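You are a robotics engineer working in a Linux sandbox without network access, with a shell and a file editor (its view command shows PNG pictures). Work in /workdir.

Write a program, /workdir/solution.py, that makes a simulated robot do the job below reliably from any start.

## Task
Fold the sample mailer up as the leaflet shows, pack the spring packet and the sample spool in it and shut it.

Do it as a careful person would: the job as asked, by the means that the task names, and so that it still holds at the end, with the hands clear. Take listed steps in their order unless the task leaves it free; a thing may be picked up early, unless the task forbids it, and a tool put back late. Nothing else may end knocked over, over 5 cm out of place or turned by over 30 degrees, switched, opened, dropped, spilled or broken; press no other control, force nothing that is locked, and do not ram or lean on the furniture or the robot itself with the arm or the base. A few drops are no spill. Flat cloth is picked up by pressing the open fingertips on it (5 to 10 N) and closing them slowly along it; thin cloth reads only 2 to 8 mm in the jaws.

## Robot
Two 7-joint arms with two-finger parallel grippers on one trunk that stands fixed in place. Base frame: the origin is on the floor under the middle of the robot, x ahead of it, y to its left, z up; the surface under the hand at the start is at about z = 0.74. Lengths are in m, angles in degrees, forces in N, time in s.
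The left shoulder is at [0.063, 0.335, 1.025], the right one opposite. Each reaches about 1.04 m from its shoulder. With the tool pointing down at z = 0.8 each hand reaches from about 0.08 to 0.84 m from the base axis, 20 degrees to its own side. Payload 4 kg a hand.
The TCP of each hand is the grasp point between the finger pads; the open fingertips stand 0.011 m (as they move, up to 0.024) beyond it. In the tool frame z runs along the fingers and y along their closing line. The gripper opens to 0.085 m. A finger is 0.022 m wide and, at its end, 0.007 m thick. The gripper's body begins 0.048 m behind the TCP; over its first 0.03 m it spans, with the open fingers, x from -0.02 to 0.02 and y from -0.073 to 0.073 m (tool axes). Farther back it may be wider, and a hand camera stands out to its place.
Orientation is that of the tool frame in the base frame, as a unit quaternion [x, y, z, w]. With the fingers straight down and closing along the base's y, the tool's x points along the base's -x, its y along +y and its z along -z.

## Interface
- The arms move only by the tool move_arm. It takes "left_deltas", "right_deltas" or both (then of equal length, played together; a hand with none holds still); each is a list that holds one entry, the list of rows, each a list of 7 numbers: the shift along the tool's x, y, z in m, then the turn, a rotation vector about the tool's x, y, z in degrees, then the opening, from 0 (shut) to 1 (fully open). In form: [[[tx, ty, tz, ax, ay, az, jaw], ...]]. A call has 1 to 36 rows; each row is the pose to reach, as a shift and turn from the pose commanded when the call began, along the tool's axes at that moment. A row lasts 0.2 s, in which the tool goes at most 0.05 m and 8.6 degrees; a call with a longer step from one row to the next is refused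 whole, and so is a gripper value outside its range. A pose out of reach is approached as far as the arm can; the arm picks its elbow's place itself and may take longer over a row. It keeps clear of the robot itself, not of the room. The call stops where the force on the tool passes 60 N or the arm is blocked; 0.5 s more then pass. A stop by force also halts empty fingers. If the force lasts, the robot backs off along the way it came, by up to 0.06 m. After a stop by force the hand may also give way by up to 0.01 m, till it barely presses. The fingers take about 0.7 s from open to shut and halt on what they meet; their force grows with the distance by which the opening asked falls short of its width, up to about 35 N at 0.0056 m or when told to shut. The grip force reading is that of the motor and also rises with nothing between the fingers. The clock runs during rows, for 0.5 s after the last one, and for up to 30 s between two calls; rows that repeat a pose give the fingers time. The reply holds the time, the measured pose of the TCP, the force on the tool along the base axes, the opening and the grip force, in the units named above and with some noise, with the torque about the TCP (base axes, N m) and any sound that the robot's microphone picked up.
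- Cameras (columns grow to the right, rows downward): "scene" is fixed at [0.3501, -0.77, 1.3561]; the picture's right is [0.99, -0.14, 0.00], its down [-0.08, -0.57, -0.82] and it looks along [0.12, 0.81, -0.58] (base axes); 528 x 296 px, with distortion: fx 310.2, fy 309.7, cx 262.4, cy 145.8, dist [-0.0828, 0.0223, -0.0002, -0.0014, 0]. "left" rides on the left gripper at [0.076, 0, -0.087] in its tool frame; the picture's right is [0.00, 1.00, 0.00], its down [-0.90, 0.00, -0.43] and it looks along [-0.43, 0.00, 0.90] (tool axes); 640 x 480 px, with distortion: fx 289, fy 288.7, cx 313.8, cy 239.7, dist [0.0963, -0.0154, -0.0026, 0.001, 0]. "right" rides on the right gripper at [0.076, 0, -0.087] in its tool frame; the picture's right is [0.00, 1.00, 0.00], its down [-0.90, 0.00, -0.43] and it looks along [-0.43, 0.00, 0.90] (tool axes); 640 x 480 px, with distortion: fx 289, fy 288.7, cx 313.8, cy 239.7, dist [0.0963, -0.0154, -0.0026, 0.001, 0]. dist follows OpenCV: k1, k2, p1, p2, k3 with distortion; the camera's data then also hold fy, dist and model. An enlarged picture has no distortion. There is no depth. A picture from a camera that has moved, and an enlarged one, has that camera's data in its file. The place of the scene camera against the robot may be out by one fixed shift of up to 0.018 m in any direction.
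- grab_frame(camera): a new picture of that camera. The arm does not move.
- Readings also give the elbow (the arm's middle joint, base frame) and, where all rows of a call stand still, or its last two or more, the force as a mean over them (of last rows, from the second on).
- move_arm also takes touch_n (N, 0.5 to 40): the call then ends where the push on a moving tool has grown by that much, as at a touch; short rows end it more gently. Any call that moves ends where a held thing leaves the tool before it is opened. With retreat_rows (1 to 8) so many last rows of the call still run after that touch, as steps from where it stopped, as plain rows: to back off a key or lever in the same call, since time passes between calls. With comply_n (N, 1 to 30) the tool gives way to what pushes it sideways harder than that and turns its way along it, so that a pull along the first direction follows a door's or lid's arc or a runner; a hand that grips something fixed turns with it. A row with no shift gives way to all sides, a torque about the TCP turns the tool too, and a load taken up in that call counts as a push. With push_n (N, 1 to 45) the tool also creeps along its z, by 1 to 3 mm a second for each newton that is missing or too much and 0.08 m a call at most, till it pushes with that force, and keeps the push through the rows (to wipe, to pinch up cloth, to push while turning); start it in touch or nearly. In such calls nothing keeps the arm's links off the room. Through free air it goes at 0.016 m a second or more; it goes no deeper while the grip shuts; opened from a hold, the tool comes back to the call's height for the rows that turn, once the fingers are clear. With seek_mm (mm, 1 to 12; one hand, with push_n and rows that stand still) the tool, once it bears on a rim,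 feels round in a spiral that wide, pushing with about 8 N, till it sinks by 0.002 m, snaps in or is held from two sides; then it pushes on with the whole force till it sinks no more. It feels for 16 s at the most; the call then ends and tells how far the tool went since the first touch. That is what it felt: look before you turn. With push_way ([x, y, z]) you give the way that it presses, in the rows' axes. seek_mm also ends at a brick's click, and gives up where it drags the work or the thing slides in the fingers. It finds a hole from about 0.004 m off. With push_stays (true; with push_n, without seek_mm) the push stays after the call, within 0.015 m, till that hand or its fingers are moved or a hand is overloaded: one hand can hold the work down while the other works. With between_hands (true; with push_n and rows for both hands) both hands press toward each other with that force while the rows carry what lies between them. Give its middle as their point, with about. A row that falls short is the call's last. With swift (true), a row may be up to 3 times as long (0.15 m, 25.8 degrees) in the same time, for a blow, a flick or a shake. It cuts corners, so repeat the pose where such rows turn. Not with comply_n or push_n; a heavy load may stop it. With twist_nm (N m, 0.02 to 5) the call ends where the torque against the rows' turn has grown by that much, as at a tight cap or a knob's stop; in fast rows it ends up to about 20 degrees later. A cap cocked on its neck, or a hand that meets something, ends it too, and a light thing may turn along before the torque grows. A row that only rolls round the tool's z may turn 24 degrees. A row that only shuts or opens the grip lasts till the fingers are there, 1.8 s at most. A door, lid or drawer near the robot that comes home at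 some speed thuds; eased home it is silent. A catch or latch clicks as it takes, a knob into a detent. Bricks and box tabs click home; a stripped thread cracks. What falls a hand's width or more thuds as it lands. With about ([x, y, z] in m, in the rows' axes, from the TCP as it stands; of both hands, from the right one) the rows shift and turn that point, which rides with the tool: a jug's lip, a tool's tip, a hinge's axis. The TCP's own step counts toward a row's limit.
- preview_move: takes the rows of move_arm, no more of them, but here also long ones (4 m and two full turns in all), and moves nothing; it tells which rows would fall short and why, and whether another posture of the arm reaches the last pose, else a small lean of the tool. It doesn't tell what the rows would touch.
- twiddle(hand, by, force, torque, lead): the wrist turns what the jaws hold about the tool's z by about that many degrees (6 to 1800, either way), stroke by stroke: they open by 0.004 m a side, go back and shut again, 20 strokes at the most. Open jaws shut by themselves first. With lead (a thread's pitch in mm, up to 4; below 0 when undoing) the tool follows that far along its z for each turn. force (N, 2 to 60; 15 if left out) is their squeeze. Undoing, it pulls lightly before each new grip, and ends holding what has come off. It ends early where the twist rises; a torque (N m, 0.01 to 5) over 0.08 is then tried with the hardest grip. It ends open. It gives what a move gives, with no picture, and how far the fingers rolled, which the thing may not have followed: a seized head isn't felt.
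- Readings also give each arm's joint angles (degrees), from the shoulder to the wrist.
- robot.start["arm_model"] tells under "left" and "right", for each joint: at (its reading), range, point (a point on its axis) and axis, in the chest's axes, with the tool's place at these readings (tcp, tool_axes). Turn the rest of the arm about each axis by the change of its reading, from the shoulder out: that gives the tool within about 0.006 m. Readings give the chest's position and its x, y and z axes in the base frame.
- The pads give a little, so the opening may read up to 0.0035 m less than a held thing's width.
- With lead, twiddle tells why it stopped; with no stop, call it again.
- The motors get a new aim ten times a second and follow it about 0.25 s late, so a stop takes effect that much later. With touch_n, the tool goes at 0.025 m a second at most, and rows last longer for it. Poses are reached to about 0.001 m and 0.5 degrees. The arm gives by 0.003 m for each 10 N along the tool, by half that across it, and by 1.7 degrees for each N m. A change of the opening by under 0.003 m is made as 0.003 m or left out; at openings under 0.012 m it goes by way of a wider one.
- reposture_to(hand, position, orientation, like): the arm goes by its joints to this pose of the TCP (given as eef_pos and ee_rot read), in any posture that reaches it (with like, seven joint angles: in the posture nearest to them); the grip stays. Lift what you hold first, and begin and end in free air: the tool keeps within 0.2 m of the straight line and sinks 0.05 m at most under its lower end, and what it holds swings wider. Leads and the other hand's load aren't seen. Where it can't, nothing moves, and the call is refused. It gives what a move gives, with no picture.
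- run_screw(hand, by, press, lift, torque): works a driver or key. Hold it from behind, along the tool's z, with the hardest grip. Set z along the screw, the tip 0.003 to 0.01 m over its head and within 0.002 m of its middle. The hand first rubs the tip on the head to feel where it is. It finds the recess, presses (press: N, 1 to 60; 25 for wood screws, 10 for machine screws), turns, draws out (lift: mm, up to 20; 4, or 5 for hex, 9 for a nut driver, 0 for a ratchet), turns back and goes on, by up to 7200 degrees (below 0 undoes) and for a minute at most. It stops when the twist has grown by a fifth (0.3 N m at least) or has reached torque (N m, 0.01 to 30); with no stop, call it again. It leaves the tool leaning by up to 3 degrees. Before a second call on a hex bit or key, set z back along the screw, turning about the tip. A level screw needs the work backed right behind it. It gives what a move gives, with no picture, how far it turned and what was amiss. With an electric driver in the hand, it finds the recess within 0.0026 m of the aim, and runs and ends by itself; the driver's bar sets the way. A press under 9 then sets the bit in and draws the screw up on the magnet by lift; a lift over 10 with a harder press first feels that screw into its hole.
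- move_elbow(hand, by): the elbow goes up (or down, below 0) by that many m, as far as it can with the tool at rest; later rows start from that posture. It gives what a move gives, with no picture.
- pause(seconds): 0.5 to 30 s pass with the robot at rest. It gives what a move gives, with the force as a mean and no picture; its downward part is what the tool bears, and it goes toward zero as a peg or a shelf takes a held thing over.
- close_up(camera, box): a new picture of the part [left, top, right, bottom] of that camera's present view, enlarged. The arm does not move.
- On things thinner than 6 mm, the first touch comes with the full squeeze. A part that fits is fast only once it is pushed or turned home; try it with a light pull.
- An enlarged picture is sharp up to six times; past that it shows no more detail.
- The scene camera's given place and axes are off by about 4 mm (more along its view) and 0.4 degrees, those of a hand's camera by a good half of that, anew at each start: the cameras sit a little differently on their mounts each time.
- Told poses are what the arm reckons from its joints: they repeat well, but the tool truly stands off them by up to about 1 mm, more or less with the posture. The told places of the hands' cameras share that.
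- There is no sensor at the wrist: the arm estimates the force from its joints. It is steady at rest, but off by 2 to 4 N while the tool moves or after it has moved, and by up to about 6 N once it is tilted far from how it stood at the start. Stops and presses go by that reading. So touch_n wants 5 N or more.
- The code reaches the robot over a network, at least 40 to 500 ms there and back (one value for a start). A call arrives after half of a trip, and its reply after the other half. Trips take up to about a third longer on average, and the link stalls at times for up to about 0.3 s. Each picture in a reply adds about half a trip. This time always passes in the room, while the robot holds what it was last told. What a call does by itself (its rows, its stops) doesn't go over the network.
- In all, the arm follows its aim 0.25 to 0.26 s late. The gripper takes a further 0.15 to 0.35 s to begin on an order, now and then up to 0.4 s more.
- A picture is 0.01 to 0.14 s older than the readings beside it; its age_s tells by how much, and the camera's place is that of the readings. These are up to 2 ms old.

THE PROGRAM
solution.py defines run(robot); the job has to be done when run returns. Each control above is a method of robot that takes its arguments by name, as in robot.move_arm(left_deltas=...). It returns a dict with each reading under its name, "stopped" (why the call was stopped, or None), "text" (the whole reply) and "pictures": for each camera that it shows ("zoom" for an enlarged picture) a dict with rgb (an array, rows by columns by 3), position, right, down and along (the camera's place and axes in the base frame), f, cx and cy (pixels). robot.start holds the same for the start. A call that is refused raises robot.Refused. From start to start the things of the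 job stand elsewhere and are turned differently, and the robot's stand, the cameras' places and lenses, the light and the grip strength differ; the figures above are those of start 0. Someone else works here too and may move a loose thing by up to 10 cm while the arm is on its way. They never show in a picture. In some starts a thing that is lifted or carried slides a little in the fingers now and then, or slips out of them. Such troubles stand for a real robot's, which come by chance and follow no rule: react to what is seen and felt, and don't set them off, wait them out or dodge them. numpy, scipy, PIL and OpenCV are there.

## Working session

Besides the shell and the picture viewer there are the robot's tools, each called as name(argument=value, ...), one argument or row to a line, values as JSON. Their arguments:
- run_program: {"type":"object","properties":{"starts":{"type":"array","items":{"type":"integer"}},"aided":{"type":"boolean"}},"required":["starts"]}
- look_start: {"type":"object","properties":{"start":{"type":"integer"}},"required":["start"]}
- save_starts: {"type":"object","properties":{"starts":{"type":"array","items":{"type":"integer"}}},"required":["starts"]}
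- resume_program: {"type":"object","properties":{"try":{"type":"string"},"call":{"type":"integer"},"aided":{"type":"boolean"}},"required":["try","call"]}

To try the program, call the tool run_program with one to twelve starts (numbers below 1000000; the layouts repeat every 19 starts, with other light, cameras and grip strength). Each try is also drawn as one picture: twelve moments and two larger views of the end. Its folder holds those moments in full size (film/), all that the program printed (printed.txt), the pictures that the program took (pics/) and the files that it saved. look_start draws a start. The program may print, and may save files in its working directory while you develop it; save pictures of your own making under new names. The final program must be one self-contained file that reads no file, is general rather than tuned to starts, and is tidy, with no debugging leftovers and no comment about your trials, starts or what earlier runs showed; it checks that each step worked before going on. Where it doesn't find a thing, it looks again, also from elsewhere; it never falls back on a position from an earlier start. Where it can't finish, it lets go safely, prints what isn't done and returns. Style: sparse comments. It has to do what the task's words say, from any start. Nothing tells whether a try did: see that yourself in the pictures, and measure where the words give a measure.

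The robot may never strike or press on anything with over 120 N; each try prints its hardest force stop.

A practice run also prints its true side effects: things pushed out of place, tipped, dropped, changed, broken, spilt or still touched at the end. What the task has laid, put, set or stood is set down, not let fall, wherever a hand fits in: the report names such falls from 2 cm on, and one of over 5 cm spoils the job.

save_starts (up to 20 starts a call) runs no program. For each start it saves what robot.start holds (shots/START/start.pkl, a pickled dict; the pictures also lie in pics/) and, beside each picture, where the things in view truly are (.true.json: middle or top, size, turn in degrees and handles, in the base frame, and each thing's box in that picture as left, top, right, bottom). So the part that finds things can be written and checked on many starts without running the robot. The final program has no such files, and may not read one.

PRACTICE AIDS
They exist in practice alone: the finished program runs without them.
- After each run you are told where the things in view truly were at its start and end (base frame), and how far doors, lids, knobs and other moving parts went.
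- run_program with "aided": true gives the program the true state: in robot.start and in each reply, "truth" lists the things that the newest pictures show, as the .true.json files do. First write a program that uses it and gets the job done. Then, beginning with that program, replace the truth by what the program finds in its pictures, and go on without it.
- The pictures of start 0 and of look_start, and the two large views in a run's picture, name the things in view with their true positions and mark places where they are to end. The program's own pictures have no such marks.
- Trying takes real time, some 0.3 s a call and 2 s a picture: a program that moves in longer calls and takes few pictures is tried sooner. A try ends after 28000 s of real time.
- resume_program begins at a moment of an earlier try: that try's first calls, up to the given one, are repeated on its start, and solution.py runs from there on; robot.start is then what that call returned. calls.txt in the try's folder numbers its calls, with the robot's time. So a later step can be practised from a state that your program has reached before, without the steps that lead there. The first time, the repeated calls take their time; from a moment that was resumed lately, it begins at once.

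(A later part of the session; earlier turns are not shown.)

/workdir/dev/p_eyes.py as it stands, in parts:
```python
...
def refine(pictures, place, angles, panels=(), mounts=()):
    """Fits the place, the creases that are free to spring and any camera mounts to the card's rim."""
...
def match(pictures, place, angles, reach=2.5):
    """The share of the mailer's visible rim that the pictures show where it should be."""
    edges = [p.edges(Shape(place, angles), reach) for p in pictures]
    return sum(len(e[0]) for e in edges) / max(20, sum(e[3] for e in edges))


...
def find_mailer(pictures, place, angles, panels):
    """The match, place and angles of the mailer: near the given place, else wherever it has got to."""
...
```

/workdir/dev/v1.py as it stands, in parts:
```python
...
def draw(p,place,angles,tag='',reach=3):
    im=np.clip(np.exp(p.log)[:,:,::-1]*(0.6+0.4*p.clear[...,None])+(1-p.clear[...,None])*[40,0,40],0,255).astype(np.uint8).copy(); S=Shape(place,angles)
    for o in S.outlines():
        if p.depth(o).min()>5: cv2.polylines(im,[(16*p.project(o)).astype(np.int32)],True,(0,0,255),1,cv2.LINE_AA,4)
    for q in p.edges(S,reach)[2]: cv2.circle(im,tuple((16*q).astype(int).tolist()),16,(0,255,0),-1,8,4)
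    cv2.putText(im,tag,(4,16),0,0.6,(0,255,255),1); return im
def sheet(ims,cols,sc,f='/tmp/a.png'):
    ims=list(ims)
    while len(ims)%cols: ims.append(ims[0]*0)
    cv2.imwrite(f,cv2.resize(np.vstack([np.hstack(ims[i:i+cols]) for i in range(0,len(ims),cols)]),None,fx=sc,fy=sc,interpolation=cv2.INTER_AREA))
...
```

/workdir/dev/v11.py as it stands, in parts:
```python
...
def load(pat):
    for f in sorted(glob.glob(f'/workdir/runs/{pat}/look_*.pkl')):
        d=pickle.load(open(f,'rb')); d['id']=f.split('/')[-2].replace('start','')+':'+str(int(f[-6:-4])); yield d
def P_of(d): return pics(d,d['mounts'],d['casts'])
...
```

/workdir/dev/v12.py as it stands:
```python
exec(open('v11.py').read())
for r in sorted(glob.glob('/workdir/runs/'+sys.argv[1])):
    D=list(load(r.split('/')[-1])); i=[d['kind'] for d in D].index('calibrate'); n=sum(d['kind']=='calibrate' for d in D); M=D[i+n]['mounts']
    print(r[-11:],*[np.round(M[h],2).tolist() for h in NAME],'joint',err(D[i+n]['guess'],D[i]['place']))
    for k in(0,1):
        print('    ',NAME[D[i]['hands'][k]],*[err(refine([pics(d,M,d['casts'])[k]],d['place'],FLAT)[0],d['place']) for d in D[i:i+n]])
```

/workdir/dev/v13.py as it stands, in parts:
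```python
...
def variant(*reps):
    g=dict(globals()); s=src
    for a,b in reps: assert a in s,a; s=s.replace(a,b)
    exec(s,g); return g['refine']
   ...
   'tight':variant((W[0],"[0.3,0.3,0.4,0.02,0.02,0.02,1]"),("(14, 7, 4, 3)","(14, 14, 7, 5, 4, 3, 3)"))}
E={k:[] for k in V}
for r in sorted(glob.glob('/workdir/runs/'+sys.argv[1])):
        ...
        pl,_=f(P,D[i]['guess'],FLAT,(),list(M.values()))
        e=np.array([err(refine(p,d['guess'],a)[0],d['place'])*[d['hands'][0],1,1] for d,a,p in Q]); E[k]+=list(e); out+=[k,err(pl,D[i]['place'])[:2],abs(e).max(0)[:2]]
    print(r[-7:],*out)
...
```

run_program(
  starts=[44,2,5,49,51,54],
  aided=true,
)

```text
start 44: the program ran to its end; ended at 653 s after 276 calls; force stops 0; side effects: none; picture: runs/045_start44/film.png
truly, at the start (base frame, m): sample mailer middle [0.553, 0.037, 0.741], turned 109.0 degrees; spring packet middle [0.394, -0.276, 0.749], turned 112.0 degrees; sample mailer inside top [0.549, 0.036, 0.743], turned 109.0 degrees; sample spool middle [0.344, 0.221, 0.749], turned 161.0 degrees; sample mailer right inner wall middle [0.489, 0.22, 0.741], turned to 0.0 degrees (shut 90.0, open 0.0); sample mailer right wall top middle [0.5, 0.188, 0.741], turned to 0.0 degrees (shut 90.0, open 0.0); sample mailer right outer wall middle [0.512, 0.155, 0.741], turned to -0.0 degrees (shut 90.0, open 0.0); sample mailer left lid wing middle [0.423, -0.12, 0.741], turned to 0.0 degrees (shut 90.0, open 0.0); sample mailer left back ear middle [0.51, -0.1, 0.741], turned to 0.0 degrees (shut 90.0, open 0.0); sample mailer right front ear middle [0.597, 0.174, 0.741], turned to -0.0 degrees (shut 90.0, open 0.0); sample mailer right back ear middle [0.433, 0.117, 0.741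], turned to 0.0 degrees (shut 90.0, open 0.0); sample mailer left inner wall middle [0.618, -0.146, 0.741], turned to 0.0 degrees (shut 90.0, open 0.0); sample mailer left wall top middle [0.606, -0.114, 0.741], turned to 0.0 degrees (shut 90.0, open 0.0); sample mailer left outer wall middle [0.595, -0.081, 0.741], turned to -0.0 degrees (shut 90.0, open 0.0); sample mailer right lid wing middle [0.353, 0.078, 0.741], turned to 0.0 degrees (shut 90.0, open 0.0); sample mailer lid middle [0.389, -0.021, 0.741], turned to -0.0 degrees (shut 90.0, open 0.0)
truly, at the end (base frame, m): sample mailer middle [0.507, 0.001, 0.741], turned -89.0 degrees; sample mailer right wall top middle [0.508, -0.09, 0.805], turned to 86.7 degrees (shut 90.0, open 0.0); sample mailer left wall top middle [0.506, 0.091, 0.805], turned to 87.0 degrees (shut 90.0, open 0.0); sample mailer right outer wall middle [0.508, -0.093, 0.773], turned to 89.6 degrees (shut 90.0, open 0.0); sample mailer left outer wall middle [0.506, 0.094, 0.773], turned to 89.6 degrees (shut 90.0, open 0.0); sample mailer right inner wall middle [0.508, -0.086, 0.774], turned to 92.6 degrees (shut 90.0, open 0.0); sample mailer right lid wing middle [0.509, -0.077, 0.779], turned to 101.1 degrees (shut 90.0, open 0.0); sample mailer left inner wall middle [0.506, 0.087, 0.774], turned to 92.3 degrees (shut 90.0, open 0.0); sample mailer lid middle [0.507, 0.001, 0.802], turned to 91.4 degrees (shut 90.0, open 0.0); sample mailer front wall middle [0.45, 0.0, 0.773], turned to 89.3 degrees (shut 90.0, open 0.0); sample mailer tuck flap middle [0.453, 0.0, 0.772], turned to 88.1 degrees (shut 90.0, open 0.0); sample mailer back wall middle [0.563, 0.001, 0.773], turned to 91.0 degrees (shut 90.0, open 0.0); leaflet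 middle [0.826, 0.005, 0.873], turned -83.0 degrees
truly, parts that move: sample mailer right inner wall turns from 90 (shut) to 0 (open) degrees: 0 at the start, 0 to 101.3 on the way, 92.6 at the end; sample mailer right wall top turns from 90 (shut) to 0 (open) degrees: 0 at the start, 0 to 99.1 on the way, 86.7 at the end; sample mailer right outer wall turns from 90 (shut) to 0 (open) degrees: -0 at the start, -0 to 90.4 on the way, 89.6 at the end; sample mailer left lid wing turns from 90 (shut) to 0 (open) degrees: 0 at the start, -1.3 to 172 on the way, 94.1 at the end; sample mailer left back ear turns from 90 (shut) to 0 (open) degrees: 0 at the start, -35.4 to 169.4 on the way, 89.5 at the end; sample mailer right front ear turns from 90 (shut) to 0 (open) degrees: -0 at the start, -30.3 to 165.9 on the way, 89.5 at the end; sample mailer right back ear turns from 90 (shut) to 0 (open) degrees: 0 at the start, -35.4 to 164.3 on the way, 89.5 at the end; sample mailer left inner wall turns from 90 (shut) to 0 (open) degrees: 0 at the start, 0 to 104.5 on the way, 92.3 at the end

start 2: the program ran to its end; ended at 568 s after 238 calls; force stops 0; side effects: none; picture: runs/045_start2/film.png
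truly, at the start (base frame, m): sample mailer middle [0.361, -0.114, 0.741], turned -79.0 degrees; spring packet middle [0.561, -0.376, 0.749], turned 77.0 degrees; sample mailer inside top [0.365, -0.113, 0.743], turned -79.0 degrees; sample spool middle [0.584, 0.118, 0.749], turned -2.0 degrees; sample mailer right inner wall middle [0.398, -0.305, 0.741], turned to 0.0 degrees (shut 90.0, open 0.0); sample mailer right wall top middle [0.391, -0.271, 0.741], turned to 0.0 degrees (shut 90.0, open 0.0); sample mailer right outer wall middle [0.385, -0.237, 0.741], turned to -0.0 degrees (shut 90.0, open 0.0); sample mailer left back ear middle [0.424, 0.015, 0.741], turned to 0.0 degrees (shut 90.0, open 0.0); sample mailer left lid wing middle [0.512, 0.022, 0.741], turned to 0.0 degrees (shut 90.0, open 0.0); sample mailer right back ear middle [0.468, -0.21, 0.741], turned to 0.0 degrees (shut 90.0, open 0.0); sample mailer left inner wall middle [0.324, 0.076, 0.741], turned to 0.0 degrees (shut 90.0, open 0.0); sample mailer left wall top middle [0.33, 0.043, 0.741], turned to 0.0 degrees (shut 90.0, open 0.0); sample mailer right front ear middle [0.298, -0.243, 0.741], turned to -0.0 degrees (shut 90.0, open 0.0); sample mailer left outer wall middle [0.337, 0.009, 0.741], turned to -0.0 degrees (shut 90.0, open 0.0); sample mailer back wall middle [0.447, -0.097, 0.741], turned to -0.0 degrees (shut 90.0, open 0.0); sample mailer lid middle [0.532, -0.081, 0.741], turned to -0.0 degrees (shut 90.0, open 0.0)
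truly, at the end (base frame, m): sample mailer middle [0.498, 0.002, 0.741], turned -90.0 degrees; spring packet middle [0.502, -0.038, 0.752], turned 177.0 degrees; sample mailer inside top [0.502, 0.002, 0.743], turned -90.0 degrees; sample spool middle [0.504, 0.038, 0.752], turned -153.0 degrees; sample mailer right wall top middle [0.498, -0.088, 0.804], turned to 94.0 degrees (shut 90.0, open 0.0); sample mailer right lid wing middle [0.556, -0.103, 0.86], turned to -1.3 degrees (shut 90.0, open 0.0); sample mailer right front ear middle [0.467, -0.088, 0.772], turned to 89.5 degrees (shut 90.0, open 0.0); sample mailer right outer wall middle [0.498, -0.092, 0.773], turned to 89.6 degrees (shut 90.0, open 0.0); sample mailer right inner wall middle [0.498, -0.084, 0.773], turned to 85.3 degrees (shut 90.0, open 0.0); sample mailer right back ear middle [0.53, -0.088, 0.772], turned to 89.5 degrees (shut 90.0, open 0.0); sample mailer front wall middle [0.442, 0.002, 0.773], turned to 90.3 degrees (shut 90.0, open 0.0); sample mailer lid middle [0.556, 0.002, 0.859], turned to -0.4 degrees (shut 90.0, open 0.0); sample mailer tuck flap middle [0.542, 0.002, 0.938], turned to 32.7 degrees (shut 90.0, open 0.0); sample mailer back wall middle [0.555, 0.002, 0.773], turned to 89.6 degrees (shut 90.0, open 0.0); sample mailer left lid wing middle [0.556, 0.107, 0.86], turned to 0.6 degrees (shut 90.0, open 0.0); sample mailer left wall top middle [0.498, 0.092, 0.805], turned to 86.5 degrees (shut 90.0, open 0.0)
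truly, parts that move: sample mailer right inner wall turns from 90 (shut) to 0 (open) degrees: 0 at the start, 0 to 104 on the way, 85.3 at the end; sample mailer right wall top turns from 90 (shut) to 0 (open) degrees: 0 at the start, -0.1 to 99.3 on the way, 94 at the end; sample mailer right outer wall turns from 90 (shut) to 0 (open) degrees: -0 at the start, -0 to 90.4 on the way, 89.6 at the end; sample mailer left back ear turns from 90 (shut) to 0 (open) degrees: 0 at the start, -28.2 to 161.8 on the way, 89.5 at the end; sample mailer left lid wing turns from 90 (shut) to 0 (open) degrees: 0 at the start, 0 to 0.6 on the way, 0.6 at the end; sample mailer right back ear turns from 90 (shut) to 0 (open) degrees: 0 at the start, -28.2 to 168.8 on the way, 89.5 at the end; sample mailer left inner wall turns from 90 (shut) to 0 (open) degrees: 0 at the start, 0 to 102.6 on the way, 92.8 at the end; sample mailer left wall top turns from 90 (shut) to 0 (open) degrees: 0 at the start, 0 to 98.8 on the way, 86.5 at the end

start 5: the program ran to its end; ended at 663 s after 247 calls; force stops 0; side effects: none; picture: runs/045_start5/film.png
truly, at the start (base frame, m): sample mailer middle [0.534, 0.087, 0.741], turned -46.0 degrees; spring packet middle [0.685, -0.292, 0.749], turned -98.0 degrees; sample mailer inside top [0.537, 0.09, 0.743], turned -46.0 degrees; sample spool middle [0.635, 0.423, 0.749], turned 23.0 degrees; sample mailer right front ear middle [0.551, -0.056, 0.741], turned to -0.0 degrees (shut 90.0, open 0.0); sample mailer right outer wall middle [0.621, -0.003, 0.741], turned to -0.0 degrees (shut 90.0, open 0.0); sample mailer right wall top middle [0.645, -0.028, 0.741], turned to 0.0 degrees (shut 90.0, open 0.0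); sample mailer front wall middle [0.471, 0.026, 0.741], turned to 0.0 degrees (shut 90.0, open 0.0); sample mailer right inner wall middle [0.669, -0.052, 0.741], turned to 0.0 degrees (shut 90.0, open 0.0); sample mailer right back ear middle [0.676, 0.065, 0.741], turned to 0.0 degrees (shut 90.0, open 0.0); sample mailer left back ear middle [0.516, 0.23, 0.741], turned to 0.0 degrees (shut 90.0, open 0.0); sample mailer left inner wall middle [0.399, 0.227, 0.741], turned to 0.0 degrees (shut 90.0, open 0.0); sample mailer left wall top middle [0.423, 0.202, 0.741], turned to 0.0 degrees (shut 90.0, open 0.0); sample mailer left outer wall middle [0.447, 0.177, 0.741], turned to -0.0 degrees (shut 90.0, open 0.0); sample mailer left lid wing middle [0.586, 0.284, 0.741], turned to 0.0 degrees (shut 90.0, open 0.0); sample mailer left front ear middle [0.392, 0.11, 0.741], turned to -0.0 degrees (shut 90.0, open 0.0)
truly, at the end (base frame, m): sample mailer middle [0.502, 0.003, 0.741], turned -88.0 degrees; sample mailer right wall top middle [0.504, -0.087, 0.805], turned to 87.8 degrees (shut 90.0, open 0.0); sample mailer left wall top middle [0.499, 0.093, 0.805], turned to 88.8 degrees (shut 90.0, open 0.0); sample mailer right outer wall middle [0.504, -0.091, 0.773], turned to 89.6 degrees (shut 90.0, open 0.0); sample mailer left outer wall middle [0.499, 0.096, 0.773], turned to 89.6 degrees (shut 90.0, open 0.0); sample mailer right lid wing middle [0.505, -0.078, 0.779], turned to 93.7 degrees (shut 90.0, open 0.0); sample mailer right inner wall middle [0.504, -0.083, 0.774], turned to 91.6 degrees (shut 90.0, open 0.0); sample mailer left lid wing middle [0.501, 0.083, 0.779], turned to 94.4 degrees (shut 90.0, open 0.0); sample mailer left inner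 wall middle [0.499, 0.089, 0.774], turned to 90.5 degrees (shut 90.0, open 0.0); sample mailer lid middle [0.502, 0.003, 0.802], turned to 91.5 degrees (shut 90.0, open 0.0); sample mailer front wall middle [0.445, 0.001, 0.773], turned to 89.4 degrees (shut 90.0, open 0.0); sample mailer tuck flap middle [0.448, 0.001, 0.772], turned to 88.1 degrees (shut 90.0, open 0.0); sample mailer back wall middle [0.558, 0.004, 0.773], turned to 90.9 degrees (shut 90.0, open 0.0)
truly, parts that move: sample mailer right front ear turns from 90 (shut) to 0 (open) degrees: -0 at the start, -33.3 to 165.9 on the way, 89.5 at the end; sample mailer right outer wall turns from 90 (shut) to 0 (open) degrees: -0 at the start, -0 to 90.4 on the way, 89.6 at the end; sample mailer right wall top turns from 90 (shut) to 0 (open) degrees: 0 at the start, -0.2 to 99.4 on the way, 87.8 at the end; sample mailer front wall turns from 90 (shut) to 0 (open) degrees: 0 at the start, 0 to 148.2 on the way, 89.4 at the end; sample mailer right inner wall turns from 90 (shut) to 0 (open) degrees: 0 at the start, 0 to 101.2 on the way, 91.6 at the end; sample mailer right back ear turns from 90 (shut) to 0 (open) degrees: 0 at the start, -27.8 to 164.4 on the way, 89.5 at the end; sample mailer left back ear turns from 90 (shut) to 0 (open) degrees: 0 at the start, -27.8 to 165.3 on the way, 89.5 at the end; sample mailer left inner wall turns from 90 (shut) to 0 (open) degrees: 0 at the start, 0 to 104.8 on the way, 90.5 at the end

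start 49: the program ran to its end; ended at 634 s after 257 calls; force stops 0; side effects: none; picture: runs/045_start49/film.png
truly, at the start (base frame, m): sample mailer middle [0.596, -0.024, 0.741], turned 118.0 degrees; spring packet middle [0.553, -0.338, 0.749], turned -8.0 degrees; sample mailer inside top [0.593, -0.026, 0.743], turned 118.0 degrees; sample spool middle [0.513, 0.311, 0.749], turned -1.0 degrees; sample mailer left lid wing middle [0.49, -0.198, 0.741], turned to 0.0 degrees (shut 90.0, open 0.0); sample mailer left back ear middle [0.573, -0.166, 0.741], turned to 0.0 degrees (shut 90.0, open 0.0); sample mailer lid middle [0.442, -0.105, 0.741], turned to -0.0 degrees (shut 90.0, open 0.0); sample mailer back wall middle [0.518, -0.065, 0.741], turned to -0.0 degrees (shut 90.0, open 0.0); sample mailer right inner wall middle [0.506, 0.148, 0.741], turned to 0.0 degrees (shut 90.0, open 0.0); sample mailer tuck flap middle [0.368, -0.143, 0.741], turned to -0.0 degrees (shut 90.0, open 0.0); sample mailer right wall top middle [0.522, 0.118, 0.741], turned to 0.0 degrees (shut 90.0, open 0.0); sample mailer left outer wall middle [0.654, -0.135, 0.741], turned to -0.0 degrees (shut 90.0, open 0.0); sample mailer left wall top middle [0.67, -0.165, 0.741], turned to 0.0 degrees (shut 90.0, open 0.0); sample mailer left inner wall middle [0.686, -0.196, 0.741], turned to 0.0 degrees (shut 90.0, open 0.0); sample mailer right outer wall middle [0.538, 0.087, 0.741], turned to -0.0 degrees (shut 90.0, open 0.0); sample mailer right front ear middle [0.62, 0.118, 0.741], turned to -0.0 degrees (shut 90.0, open 0.0)
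truly, at the end (base frame, m): sample mailer middle [0.506, 0.001, 0.741], turned -88.0 degrees; sample mailer left wall top middle [0.504, 0.091, 0.805], turned to 86.7 degrees (shut 90.0, open 0.0); sample mailer right wall top middle [0.509, -0.09, 0.805], turned to 87.2 degrees (shut 90.0, open 0.0); sample mailer left outer wall middle [0.504, 0.094, 0.773], turned to 89.6 degrees (shut 90.0, open 0.0); sample mailer right outer wall middle [0.509, -0.093, 0.773], turned to 89.6 degrees (shut 90.0, open 0.0); sample mailer left inner wall middle [0.504, 0.087, 0.774], turned to 92.7 degrees (shut 90.0, open 0.0); sample mailer right inner wall middle [0.509, -0.086, 0.774], turned to 92.1 degrees (shut 90.0, open 0.0); sample mailer right lid wing middle [0.51, -0.077, 0.779], turned to 101.3 degrees (shut 90.0, open 0.0); sample mailer lid middle [0.507, 0.001, 0.802], turned to 91.5 degrees (shut 90.0, open 0.0); sample mailer front wall middle [0.45, -0.001, 0.773], turned to 89.4 degrees (shut 90.0, open 0.0); sample mailer tuck flap middle [0.453, -0.001, 0.772], turned to 88.1 degrees (shut 90.0, open 0.0); sample mailer back wall middle [0.562, 0.002, 0.773], turned to 90.9 degrees (shut 90.0, open 0.0); leaflet middle [0.905, 0.121, 0.873], turned -76.0 degrees
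truly, parts that move: sample mailer left lid wing turns from 90 (shut) to 0 (open) degrees: 0 at the start, -0.5 to 172 on the way, 101.1 at the end; sample mailer left back ear turns from 90 (shut) to 0 (open) degrees: 0 at the start, -27.8 to 166.3 on the way, 89.5 at the end; sample mailer lid turns from 90 (shut) to 0 (open) degrees: -0 at the start, -1.4 to 91.5 on the way, 91.5 at the end; sample mailer back wall turns from 90 (shut) to 0 (open) degrees: -0 at the start, -0 to 148.1 on the way, 90.9 at the end; sample mailer right inner wall turns from 90 (shut) to 0 (open) degrees: 0 at the start, 0 to 102.9 on the way, 92.1 at the end; sample mailer tuck flap turns from 90 (shut) to 0 (open) degrees: -0 at the start, -0 to 115.2 on the way, 88.1 at the end; sample mailer right wall top turns from 90 (shut) to 0 (open) degrees: 0 at the start, 0 to 98.8 on the way, 87.2 at the end; sample mailer left outer wall turns from 90 (shut) to 0 (open) degrees: -0 at the start, -0 to 90.4 on the way, 89.6 at the end

start 51: the program ran to its end; ended at 633 s after 256 calls; force stops 0; side effects: none; picture: runs/045_start51/film.png
truly, at the start (base frame, m): sample mailer middle [0.447, -0.048, 0.741], turned -114.0 degrees; spring packet middle [0.605, -0.306, 0.749], turned 171.0 degrees; sample mailer inside top [0.451, -0.049, 0.743], turned -114.0 degrees; sample spool middle [0.52, 0.389, 0.749], turned 150.0 degrees; sample mailer right lid wing middle [0.563, -0.215, 0.741], turned to 0.0 degrees (shut 90.0, open 0.0); sample mailer right back ear middle [0.479, -0.188, 0.741], turned to 0.0 degrees (shut 90.0, open 0.0); sample mailer lid middle [0.606, -0.119, 0.741], turned to -0.0 degrees (shut 90.0, open 0.0); sample mailer back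 wall middle [0.527, -0.084, 0.741], turned to -0.0 degrees (shut 90.0, open 0.0); sample mailer right outer wall middle [0.396, -0.162, 0.741], turned to -0.0 degrees (shut 90.0, open 0.0); sample mailer tuck flap middle [0.682, -0.153, 0.741], turned to -0.0 degrees (shut 90.0, open 0.0); sample mailer right wall top middle [0.382, -0.194, 0.741], turned to 0.0 degrees (shut 90.0, open 0.0); sample mailer right inner wall middle [0.368, -0.225, 0.741], turned to 0.0 degrees (shut 90.0, open 0.0); sample mailer left lid wing middle [0.65, -0.023, 0.741], turned to 0.0 degrees (shut 90.0, open 0.0); sample mailer right front ear middle [0.321, -0.117, 0.741], turned to -0.0 degrees (shut 90.0, open 0.0); sample mailer left back ear middle [0.573, 0.022, 0.741], turned to 0.0 degrees (shut 90.0, open 0.0); sample mailer left front ear middle [0.415, 0.093, 0.741], turned to -0.0 degrees (shut 90.0, open 0.0)
truly, at the end (base frame, m): sample mailer middle [0.508, 0.001, 0.741], turned -89.0 degrees; sample mailer left wall top middle [0.506, 0.092, 0.805], turned to 86.9 degrees (shut 90.0, open 0.0); sample mailer right wall top middle [0.51, -0.089, 0.805], turned to 88.4 degrees (shut 90.0, open 0.0); sample mailer left outer wall middle [0.505, 0.095, 0.773], turned to 89.6 degrees (shut 90.0, open 0.0); sample mailer right outer wall middle [0.51, -0.092, 0.773], turned to 89.6 degrees (shut 90.0, open 0.0); sample mailer left lid wing middle [0.507, 0.082, 0.779], turned to 93.3 degrees (shut 90.0, open 0.0); sample mailer left inner wall middle [0.506, 0.088, 0.774], turned to 92.5 degrees (shut 90.0, open 0.0); sample mailer right inner wall middle [0.51, -0.085, 0.774], turned to 90.9 degrees (shut 90.0, open 0.0); sample mailer right lid wing middle [0.51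, -0.076, 0.779], turned to 101.0 degrees (shut 90.0, open 0.0); sample mailer lid middle [0.508, 0.001, 0.802], turned to 91.4 degrees (shut 90.0, open 0.0); sample mailer front wall middle [0.451, 0.0, 0.773], turned to 89.3 degrees (shut 90.0, open 0.0); sample mailer tuck flap middle [0.454, 0.0, 0.772], turned to 88.1 degrees (shut 90.0, open 0.0); sample mailer back wall middle [0.564, 0.003, 0.773], turned to 91.0 degrees (shut 90.0, open 0.0); leaflet middle [0.891, -0.102, 0.873], turned -93.0 degrees
truly, parts that move: sample mailer right lid wing turns from 90 (shut) to 0 (open) degrees: 0 at the start, -0.3 to 172 on the way, 101 at the end; sample mailer right back ear turns from 90 (shut) to 0 (open) degrees: 0 at the start, -28.3 to 159.3 on the way, 89.5 at the end; sample mailer lid turns from 90 (shut) to 0 (open) degrees: -0 at the start, -1.4 to 91.5 on the way, 91.4 at the end; sample mailer back wall turns from 90 (shut) to 0 (open) degrees: -0 at the start, -0.1 to 148.3 on the way, 91 at the end; sample mailer right outer wall turns from 90 (shut) to 0 (open) degrees: -0 at the start, -0.6 to 90.4 on the way, 89.6 at the end; sample mailer tuck flap turns from 90 (shut) to 0 (open) degrees: -0 at the start, -0 to 115.3 on the way, 88.1 at the end; sample mailer right wall top turns from 90 (shut) to 0 (open) degrees: 0 at the start, 0 to 99.2 on the way, 88.4 at the end; sample mailer right inner wall turns from 90 (shut) to 0 (open) degrees: 0 at the start, 0 to 103.4 on the way, 90.9 at the end

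start 54: the program ran to its end; ended at 599 s after 235 calls; force stops 0; side effects: none; picture: runs/045_start54/film.png
truly, at the start (base frame, m): sample mailer middle [0.523, 0.063, 0.741], turned -95.0 degrees; spring packet middle [0.53, -0.36, 0.749], turned -106.0 degrees; sample mailer inside top [0.527, 0.063, 0.743], turned -95.0 degrees; sample spool middle [0.418, 0.317, 0.749], turned 176.0 degrees; sample mailer left inner wall middle [0.541, 0.256, 0.741], turned to 0.0 degrees (shut 90.0, open 0.0); sample mailer left wall top middle [0.538, 0.222, 0.741], turned to 0.0 degrees (shut 90.0, open 0.0); sample mailer left outer wall middle [0.535, 0.187, 0.741], turned to -0.0 degrees (shut 90.0, open 0.0); sample mailer left front ear middle [0.448, 0.186, 0.741], turned to -0.0 degrees (shut 90.0, open 0.0); sample mailer left back ear middle [0.62, 0.169, 0.741], turned to 0.0 degrees (shut 90.0, open 0.0); sample mailer right inner wall middle [0.505, -0.13, 0.741], turned to 0.0 degrees (shut 90.0, open 0.0); sample mailer right wall top middle [0.508, -0.096, 0.741], turned to 0.0 degrees (shut 90.0, open 0.0); sample mailer right front ear middle [0.426, -0.043, 0.741], turned to -0.0 degrees (shut 90.0, open 0.0); sample mailer right outer wall middle [0.512, -0.061, 0.741], turned to -0.0 degrees (shut 90.0, open 0.0); sample mailer front wall middle [0.436, 0.071, 0.741], turned to 0.0 degrees (shut 90.0, open 0.0); sample mailer left lid wing middle [0.707, 0.151, 0.741], turned to 0.0 degrees (shut 90.0, open 0.0); sample mailer right back ear middle [0.599, -0.06, 0.741], turned to 0.0 degrees (shut 90.0, open 0.0)
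truly, at the end (base frame, m): sample mailer middle [0.496, -0.022, 0.742], turned -89.0 degrees; spring packet middle [0.5, -0.063, 0.752], turned 0.0 degrees; sample mailer inside top [0.5, -0.022, 0.743], turned -89.0 degrees; sample spool middle [0.501, 0.009, 0.752], turned 29.0 degrees; sample mailer right wall top middle [0.498, -0.112, 0.804], turned to 94.9 degrees (shut 90.0, open 0.0); sample mailer right lid wing middle [0.556, -0.126, 0.86], turned to -0.2 degrees (shut 90.0, open 0.0); sample mailer right front ear middle [0.466, -0.113, 0.772], turned to 89.5 degrees (shut 90.0, open 0.0); sample mailer right outer wall middle [0.498, -0.115, 0.773], turned to 89.6 degrees (shut 90.0, open 0.0); sample mailer right inner wall middle [0.498, -0.108, 0.773], turned to 84.4 degrees (shut 90.0, open 0.0); sample mailer right back ear middle [0.53, -0.111, 0.772], turned to 89.5 degrees (shut 90.0, open 0.0); sample mailer front wall middle [0.439, -0.023, 0.773], turned to 89.0 degrees (shut 90.0, open 0.0); sample mailer lid middle [0.553, -0.02, 0.859], turned to -0.1 degrees (shut 90.0, open 0.0); sample mailer tuck flap middle [0.539, -0.021, 0.938], turned to 32.0 degrees (shut 90.0, open 0.0); sample mailer back wall middle [0.552, -0.02, 0.773], turned to 89.6 degrees (shut 90.0, open 0.0); sample mailer left lid wing middle [0.551, 0.085, 0.86], turned to -1.4 degrees (shut 90.0, open 0.0); sample mailer left wall top middle [0.493, 0.068, 0.805], turned to 83.5 degrees (shut 90.0, open 0.0)
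truly, parts that move: sample mailer left inner wall turns from 90 (shut) to 0 (open) degrees: 0 at the start, 0 to 106.1 on the way, 95.8 at the end; sample mailer left wall top turns from 90 (shut) to 0 (open) degrees: 0 at the start, -0.2 to 99.4 on the way, 83.5 at the end; sample mailer left outer wall turns from 90 (shut) to 0 (open) degrees: -0 at the start, -0 to 90.4 on the way, 89.6 at the end; sample mailer left front ear turns from 90 (shut) to 0 (open) degrees: -0 at the start, -29.1 to 162.7 on the way, 89.5 at the end; sample mailer left back ear turns from 90 (shut) to 0 (open) degrees: 0 at the start, -37.3 to 172 on the way, 89.5 at the end; sample mailer right inner wall turns from 90 (shut) to 0 (open) degrees: 0 at the start, 0 to 107.1 on the way, 84.4 at the end; sample mailer right wall top turns from 90 (shut) to 0 (open) degrees: 0 at the start, -0.1 to 99.3 on the way, 94.9 at the end; sample mailer right front ear turns from 90 (shut) to 0 (open) degrees: -0 at the start, -29.1 to 167.4 on the way, 89.5 at the end
```

```bash
cd /workdir/dev; python3 sum.py | grep -v 'out of reach.*row 1$'; for s in 2 54; do echo; sed -n '/survey_sides/,$p' ../runs/045_start$s/log.txt | cut -c1-150 | tail -14; done
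```

```text
== 045_start2 pickedx4 turnedx1 liftedx1 frontx1 pinchedx1 backx1 earx4 underx2 squarex2 seatx2 wingx0 tuckx1 halfx0 pressedx0
   LOOK 24 view t=338 [  2.9 500.5  -0. ] m 0.74 err [3.4 0.3 0.5] B=90/88
== 045_start44 pickedx4 turnedx1 liftedx1 frontx1 pinchedx1 backx1 earx4 underx2 squarex2 seatx2 wingx2 tuckx2 halfx1 pressedx1
   LOOK 9 clear_table t=71 [ -38.3  557.2 -160.7] m 0.49 err [-1.3  4.1 -0.1]
   LOOK 25 view t=371 [ -0.7 503.4   1. ] m 0.72 err [0.7 4.1 0.6] B=91/88 lfe=-15/-14 lbe=-16
   LOOK 26 view t=393 [  0.1 502.9   0.9] m 0.80 err [1.1 3.5 0.7] B=91/88 lfe=81/85 lbe=90/90
   LOOK 27 view t=408 [  1.6 502.9   0.9] m 0.77 err [3.1 3.3 0.6] B=91/88 lO=28
   UPSET it has been moved t=501  off [-1.3 -1.3  0.1]  FL 2 -1 0 FR 0 3 -2 g 80.3 85.0
   ITEM 38 look spool None
   half t=619 L=42 K=115 off [ 1.1 -0.6  0.6]  FL 0 2 0 FR -3 1 2 g 2.9 45.6
   edge t=623 L=61 K=109 off [2.8 7.2 1.6]  FL -1 1 -1 FR 0 3 0 g 16.0 44.5
   LOOK 51 look t=649 [ -0.7 508.3   0.6] m 0.97 err [-0.1  1.3 -0.4] L=93 rW=96/101
== 045_start49 pickedx4 turnedx1 liftedx1 frontx1 pinchedx1 backx1 earx4 underx2 squarex2 seatx2 wingx2 tuckx2 halfx1 pressedx1
   half t=601 L=41 K=115 off [-0.3 -1.   0.8]  FL -3 3 4 FR -2 0 7 g 2.8 45.3
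   edge t=605 L=60 K=112 off [0.8 4.9 1.3]  FL -5 -1 2 FR -2 0 7 g 16.1 43.7
   LOOK 46 look t=630 [ -0.6 507.3   1.6] m 0.82 err [ 0.1  1.  -0.4] L=90 lW=107/101 rW=97/101
== 045_start5 pickedx3 turnedx1 liftedx1 frontx1 pinchedx1 backx1 earx4 underx2 squarex2 seatx2 wingx2 tuckx2 halfx1 pressedx1
   LOOK 7 clear_table t=60 [-87.7 535.3  44.6] m 0.58 err [-0.5  1.7  0.6]
   half t=627 L=40 K=122 off [ 1.7 -1.8 -0. ]  FL -2 -4 0 FR -1 3 2 g 2.9 45.1
   edge t=630 L=58 rW=94 K=121 off [ 0.4 -2.3 -0.4]  FL 0 0 -2 FR -1 1 2 g 16.1 44.4
   LOOK 44 look t=658 [ -4.9 501.9   1.4] m 0.79 err [-1.9  0.3 -0.6] L=90
== 045_start51 pickedx4 turnedx1 liftedx1 frontx1 pinchedx1 backx1 earx4 underx2 squarex2 seatx2 wingx2 tuckx2 halfx1 pressedx1
   LOOK 27 view t=408 [  4.2 500.9   0.7] m 0.72 err [3.3 0.2 0.6] B=90/88 lO=28
   half t=600 L=41 K=115 off [ 0.1 -0.2  0.8]  FL 4 2 -3 FR -3 -3 7 g 2.7 47.6
   edge t=603 L=60 K=111 off [1.3 7.6 1.3]  FL 1 0 -2 FR -2 0 5 g 16.0 44.9
   LOOK 46 look t=629 [ -2.1 507.7   0.9] m 0.90 err [-0.8  0.  -0.1] L=92 rW=96/101
== 045_start54 pickedx4 turnedx1 liftedx1 frontx1 pinchedx1 backx1 earx4 underx2 squarex2 seatx2 wingx0 tuckx1 halfx0 pressedx0
   LOOK 9 clear_table t=69 [-65.3 524.1  -5.4] m 0.58 err [-2.3  0.8 -0.1]
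   LOOK 11 survey_across t=88 [-43.4 438.5 -89.4] m 0.61 err [1.  2.7 0.2]
   LOOK 24 view t=355 [ -4.5 501.6   0.1] m 0.57 err [-3.8  0.9 -0.5] B=90/88
   LOOK 25 view t=374 [  0.6 501.6   0.8] m 0.58 err [1.7 1.9 0.7] B=92/88 lfe=-14/-14 lbe=-18
   LOOK 27 view t=412 [  2.5 500.7   0.7] m 0.68 err [3.4 1.  0.6] B=91/88 lO=28
   LOOK 28 view t=461 [  4.2 500.1   0.6] m 0.55 err [ 3.6 -0.5  0.2] B=89/89
   LOOK 40 view t=543 [-15.3 497.7  -0.4] m 0.62 err [ 3.8 -2.  -0.5] L=1/-0 K=33/32
   LOOK 42 view t=571 [  1.6 495.5  -0.5] m 0.62 err [ 3.7 -1.9 -0.8] L=2/-0 K=36/32

LOOK 37 put_in t=493 [ -0.7 500.8  -0.1] m 0.79 err [-0.6  1.  -0.6]
lowered t=498  off [ 0.7 -1.   0.5]  FL 0 -1 2 FR -2 -6 2 g 51.4 85.0
LOOK 38 survey_sides t=507 [  1.6 500.6   0.3] m 0.79 err [1.6 0.6 0.3] L=-1 K=33
ITEM 39 look spool [-24.9 505.6   0. ] err [6.1 0.6]
taken t=514 rT=95 rI=85 off [-15.1  -1.7   1. ]  FL 1 -1 1 FR 1 -5 20 g 84.7 3.3
LOOK 40 view t=516 [-13.  499.    1.2] m 0.77 err [2.1 0.6 0.1] L=-0/0 K=31/33
taken t=528  off [ 9.9 -2.3  0.1]  FL 1 -1 1 FR -2 -4 2 g 84.7 3.0
LOOK 41 view t=530 [ 12.5 499.    0.7] m 0.82 err [2.6 1.6 0.5] L=0/-0 K=31
taken t=540 F=91 off [-12.6  -1.3  -0.5]  FL 1 -1 1 FR 4 -5 19 g 84.7 3.3
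LOOK 42 view t=542 [-10.3 500.5   0.6] m 0.79 err [2.3 1.8 1. ] L=-0/-0 K=33/33
taken t=554 rT=94 off [ 6.7 -2.2  0.5]  FL 0 -2 2 FR -3 -5 2 g 84.7 3.0
LOOK 43 view t=556 [  8.9 499.2   0.8] m 0.84 err [2.2 1.6 0.5] L=0/-0 K=33
taken t=564  off [-2.3 -1.6 -0.4]  FL 1 -2 2 FR -2 -6 3 g 84.7 3.0
Not done: shutting the lid (the mailer could not be held).

LOOK 37 put_in t=520 [ -1.  502.2  -0.5] m 0.75 err [-2.6  2.6 -0.8]
lowered t=526  off [ 2.6 -2.6  0.8]  FL 1 1 0 FR 1 -1 3 g 51.6 85.0
LOOK 38 survey_sides t=534 [  3.4 500.8   0.8] m 0.69 err [1.4 1.1 0.8] L=-1 K=31
ITEM 39 look spool [-32.1 508.3   0. ] err [-2.1  1.3]
taken t=541 rT=94 rI=86 L=-0 off [-22.   -1.2  -0.4] tilt 2 FL -1 1 -1 FR 7 0 34 g 85.0 0.0
LOOK 40 view t=543 [-15.3 497.7  -0.4] m 0.62 err [ 3.8 -2.  -0.5] L=1/-0 K=33/32
taken t=560 F=90 off [17.2 -2.3  0.1]  FL -1 1 -2 FR 0 -2 4 g 85.0 2.9
LOOK 41 view t=562 [ 20.  498.5   0.8] m 0.63 err [2.8 0.8 0.7] L=-0/-0 K=32
taken t=569 rT=95 rI=85 off [-21.8  -1.2  -0.4] tilt 2 FL -1 1 -1 FR 4 2 31 g 85.0 0.0
LOOK 42 view t=571 [  1.6 495.5  -0.5] m 0.62 err [ 3.7 -1.9 -0.8] L=2/-0 K=36/32
taken t=581 rT=94 off [18.7 -1.8 -0.5]  FL -1 1 -1 FR 0 -2 4 g 85.0 2.9
LOOK 43 view t=583 [ 21.5 498.9   0.2] m 0.63 err [2.8 0.7 0.7] L=-0/-0 K=32
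taken t=591  off [-21.1  -0.5  -0.5] tilt 1 FL -1 1 -2 FR 4 1 30 g 85.0 0.0
Not done: shutting the lid (the mailer could not be held).
```

```bash
cd /workdir/dev; python3 - <<'E'
s=open('v13.py').read()
a=s.index('W=('); b=s.index('E={')
s=s[:a]+'''W="[0.6, 0.6, 0.8, 0.045, 0.045, 0.045, 1]"; T=("(14, 7, 4, 3)","(14, 14, 7, 5, 4, 3, 3)")
V={'now':variant(),'old':variant((W,"[1,1,1,0.1,0.1,0.1,1]")),'loose':variant((W,"[3,3,4,0.25,0.25,0.25,1]"),T),'rot':variant((W,"[0.3,0.3,0.6,0.1,0.1,0.1,1]"),T)}
'''+s[b:]
s=s.replace("E={k:[] for k in V}","E={k:[] for k in V}; Mm={k:[] for k in V}").replace("out+=[k,","out+=[k,round(np.mean([match(p,*refine(p,d['guess'],a)) for d,a,p in Q[:5]]),2),")
open('v13.py','w').write(s)
E
python3 v13.py '045_*' & python3 v12.py '045_start[45]4' > /tmp/v12.txt; wait; cat /tmp/v12.txt
cat > v16.py <<'E'
exec(open('v11.py').read())
ims=[]
for a in sys.argv[1:]:
    r,n,*k=a.split(':'); D=list(load(r.replace('_','_start'))); d=D[int(n)-1]; P=P_of(d); q,pl,an=find_mailer(P,d['guess'],d['angles'],d['panels'])
    ims.append(draw(P[int(k[0]) if k else 0],pl,an,a+' %.2f'%q)[:340,110:530])
sheet(ims,2,1.6)
E
python3 v16.py 045_54:24 045_54:25 045_54:28 045_44:25
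```

```text
_start2 now 0.82 [0.4 0.2] [3.4 1.9] old 0.84 [0.4 0.3] [3.4 1.7] loose 0.84 [0.5 0.3] [3.4 1.7] rot 0.8 [0.4 0.3] [3.4 1.9]
start44 now 0.79 [-0.5  1.1] [2.8 4.2] old 0.8 [-0.5  1.2] [2.8 3.8] loose 0.82 [-0.6  1.3] [2.7 3.5] rot 0.76 [-0.5  0.8] [3.  3.7]
start49 now 0.84 [0.5 0.1] [1.9 2.8] old 0.83 [ 0.5 -0. ] [1.9 2.7] loose 0.84 [ 0.5 -0.1] [2.  2.7] rot 0.8 [ 0.6 -0.1] [2.2 2.9]
_start5 now 0.73 [-0.2 -0.2] [2.4 1.9] old 0.73 [-0.1 -0.2] [2.4 1.9] loose 0.78 [-0.1 -0.2] [2.5 1.9] rot 0.7 [-0.1  0. ] [2.2 1.7]
start51 now 0.81 [ 0.8 -0.6] [2.6 1.8] old 0.82 [ 0.9 -0.8] [2.5 1.7] loose 0.83 [ 0.9 -1. ] [2.2 1.7] rot 0.83 [ 0.8 -0.7] [2.3 1.5]
start54 now 0.71 [-0.4 -0.2] [3.8 2.6] old 0.73 [-0.4 -0.3] [3.7 2.5] loose 0.76 [-0.5 -0.5] [3.8 2.5] rot 0.56 [-0.2  0.1] [4.4 2.8]
now mean [-1.6  1.2 -0. ] std [1.03, 1.09, 0.58] max [3.8 4.2 1.5]
old mean [-1.5  1.2 -0. ] std [0.95, 1.06, 0.58] max [3.7 3.8 1.4]
loose mean [-1.5  1.1  0. ] std [0.86, 1.03, 0.57] max [3.8 3.5 1.1]
rot mean [-1.6  1.2  0.1] std [1.1, 1.0, 0.65] max [4.4 3.7 1.2]
045_start44 [0.79, 1.19, 1.4, -0.12, 0.08, -0.12, 0.57] [-4.33, 0.75, 5.14, 0.05, -0.17, 0.19, 0.46] joint [-0.5  1.1 -0. ]
     right [-0.9  0.5 -0. ] [-0.3  1.2 -0.1] [-0.6  0.9 -0.1]
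     left [0.5 2.2 0.4] [-0.1  2.6  0.2] [0.1 1.4 0.2]
045_start54 [1.02, 1.3, 3.46, 0.03, 0.02, 0.02, 0.79] [-0.71, 1.58, 6.04, -0.11, 0.05, -0.08, 1.06] joint [-0.4 -0.2  0. ]
     right [-0.7  1.1  0.1] [-0.6  0.7 -0. ] [-0.7 -0.1  0.1]
     left [ 1.5 -0.4 -0. ] [-0.1 -0.3 -0.1] [ 0.7 -1.3 -0.1]
```

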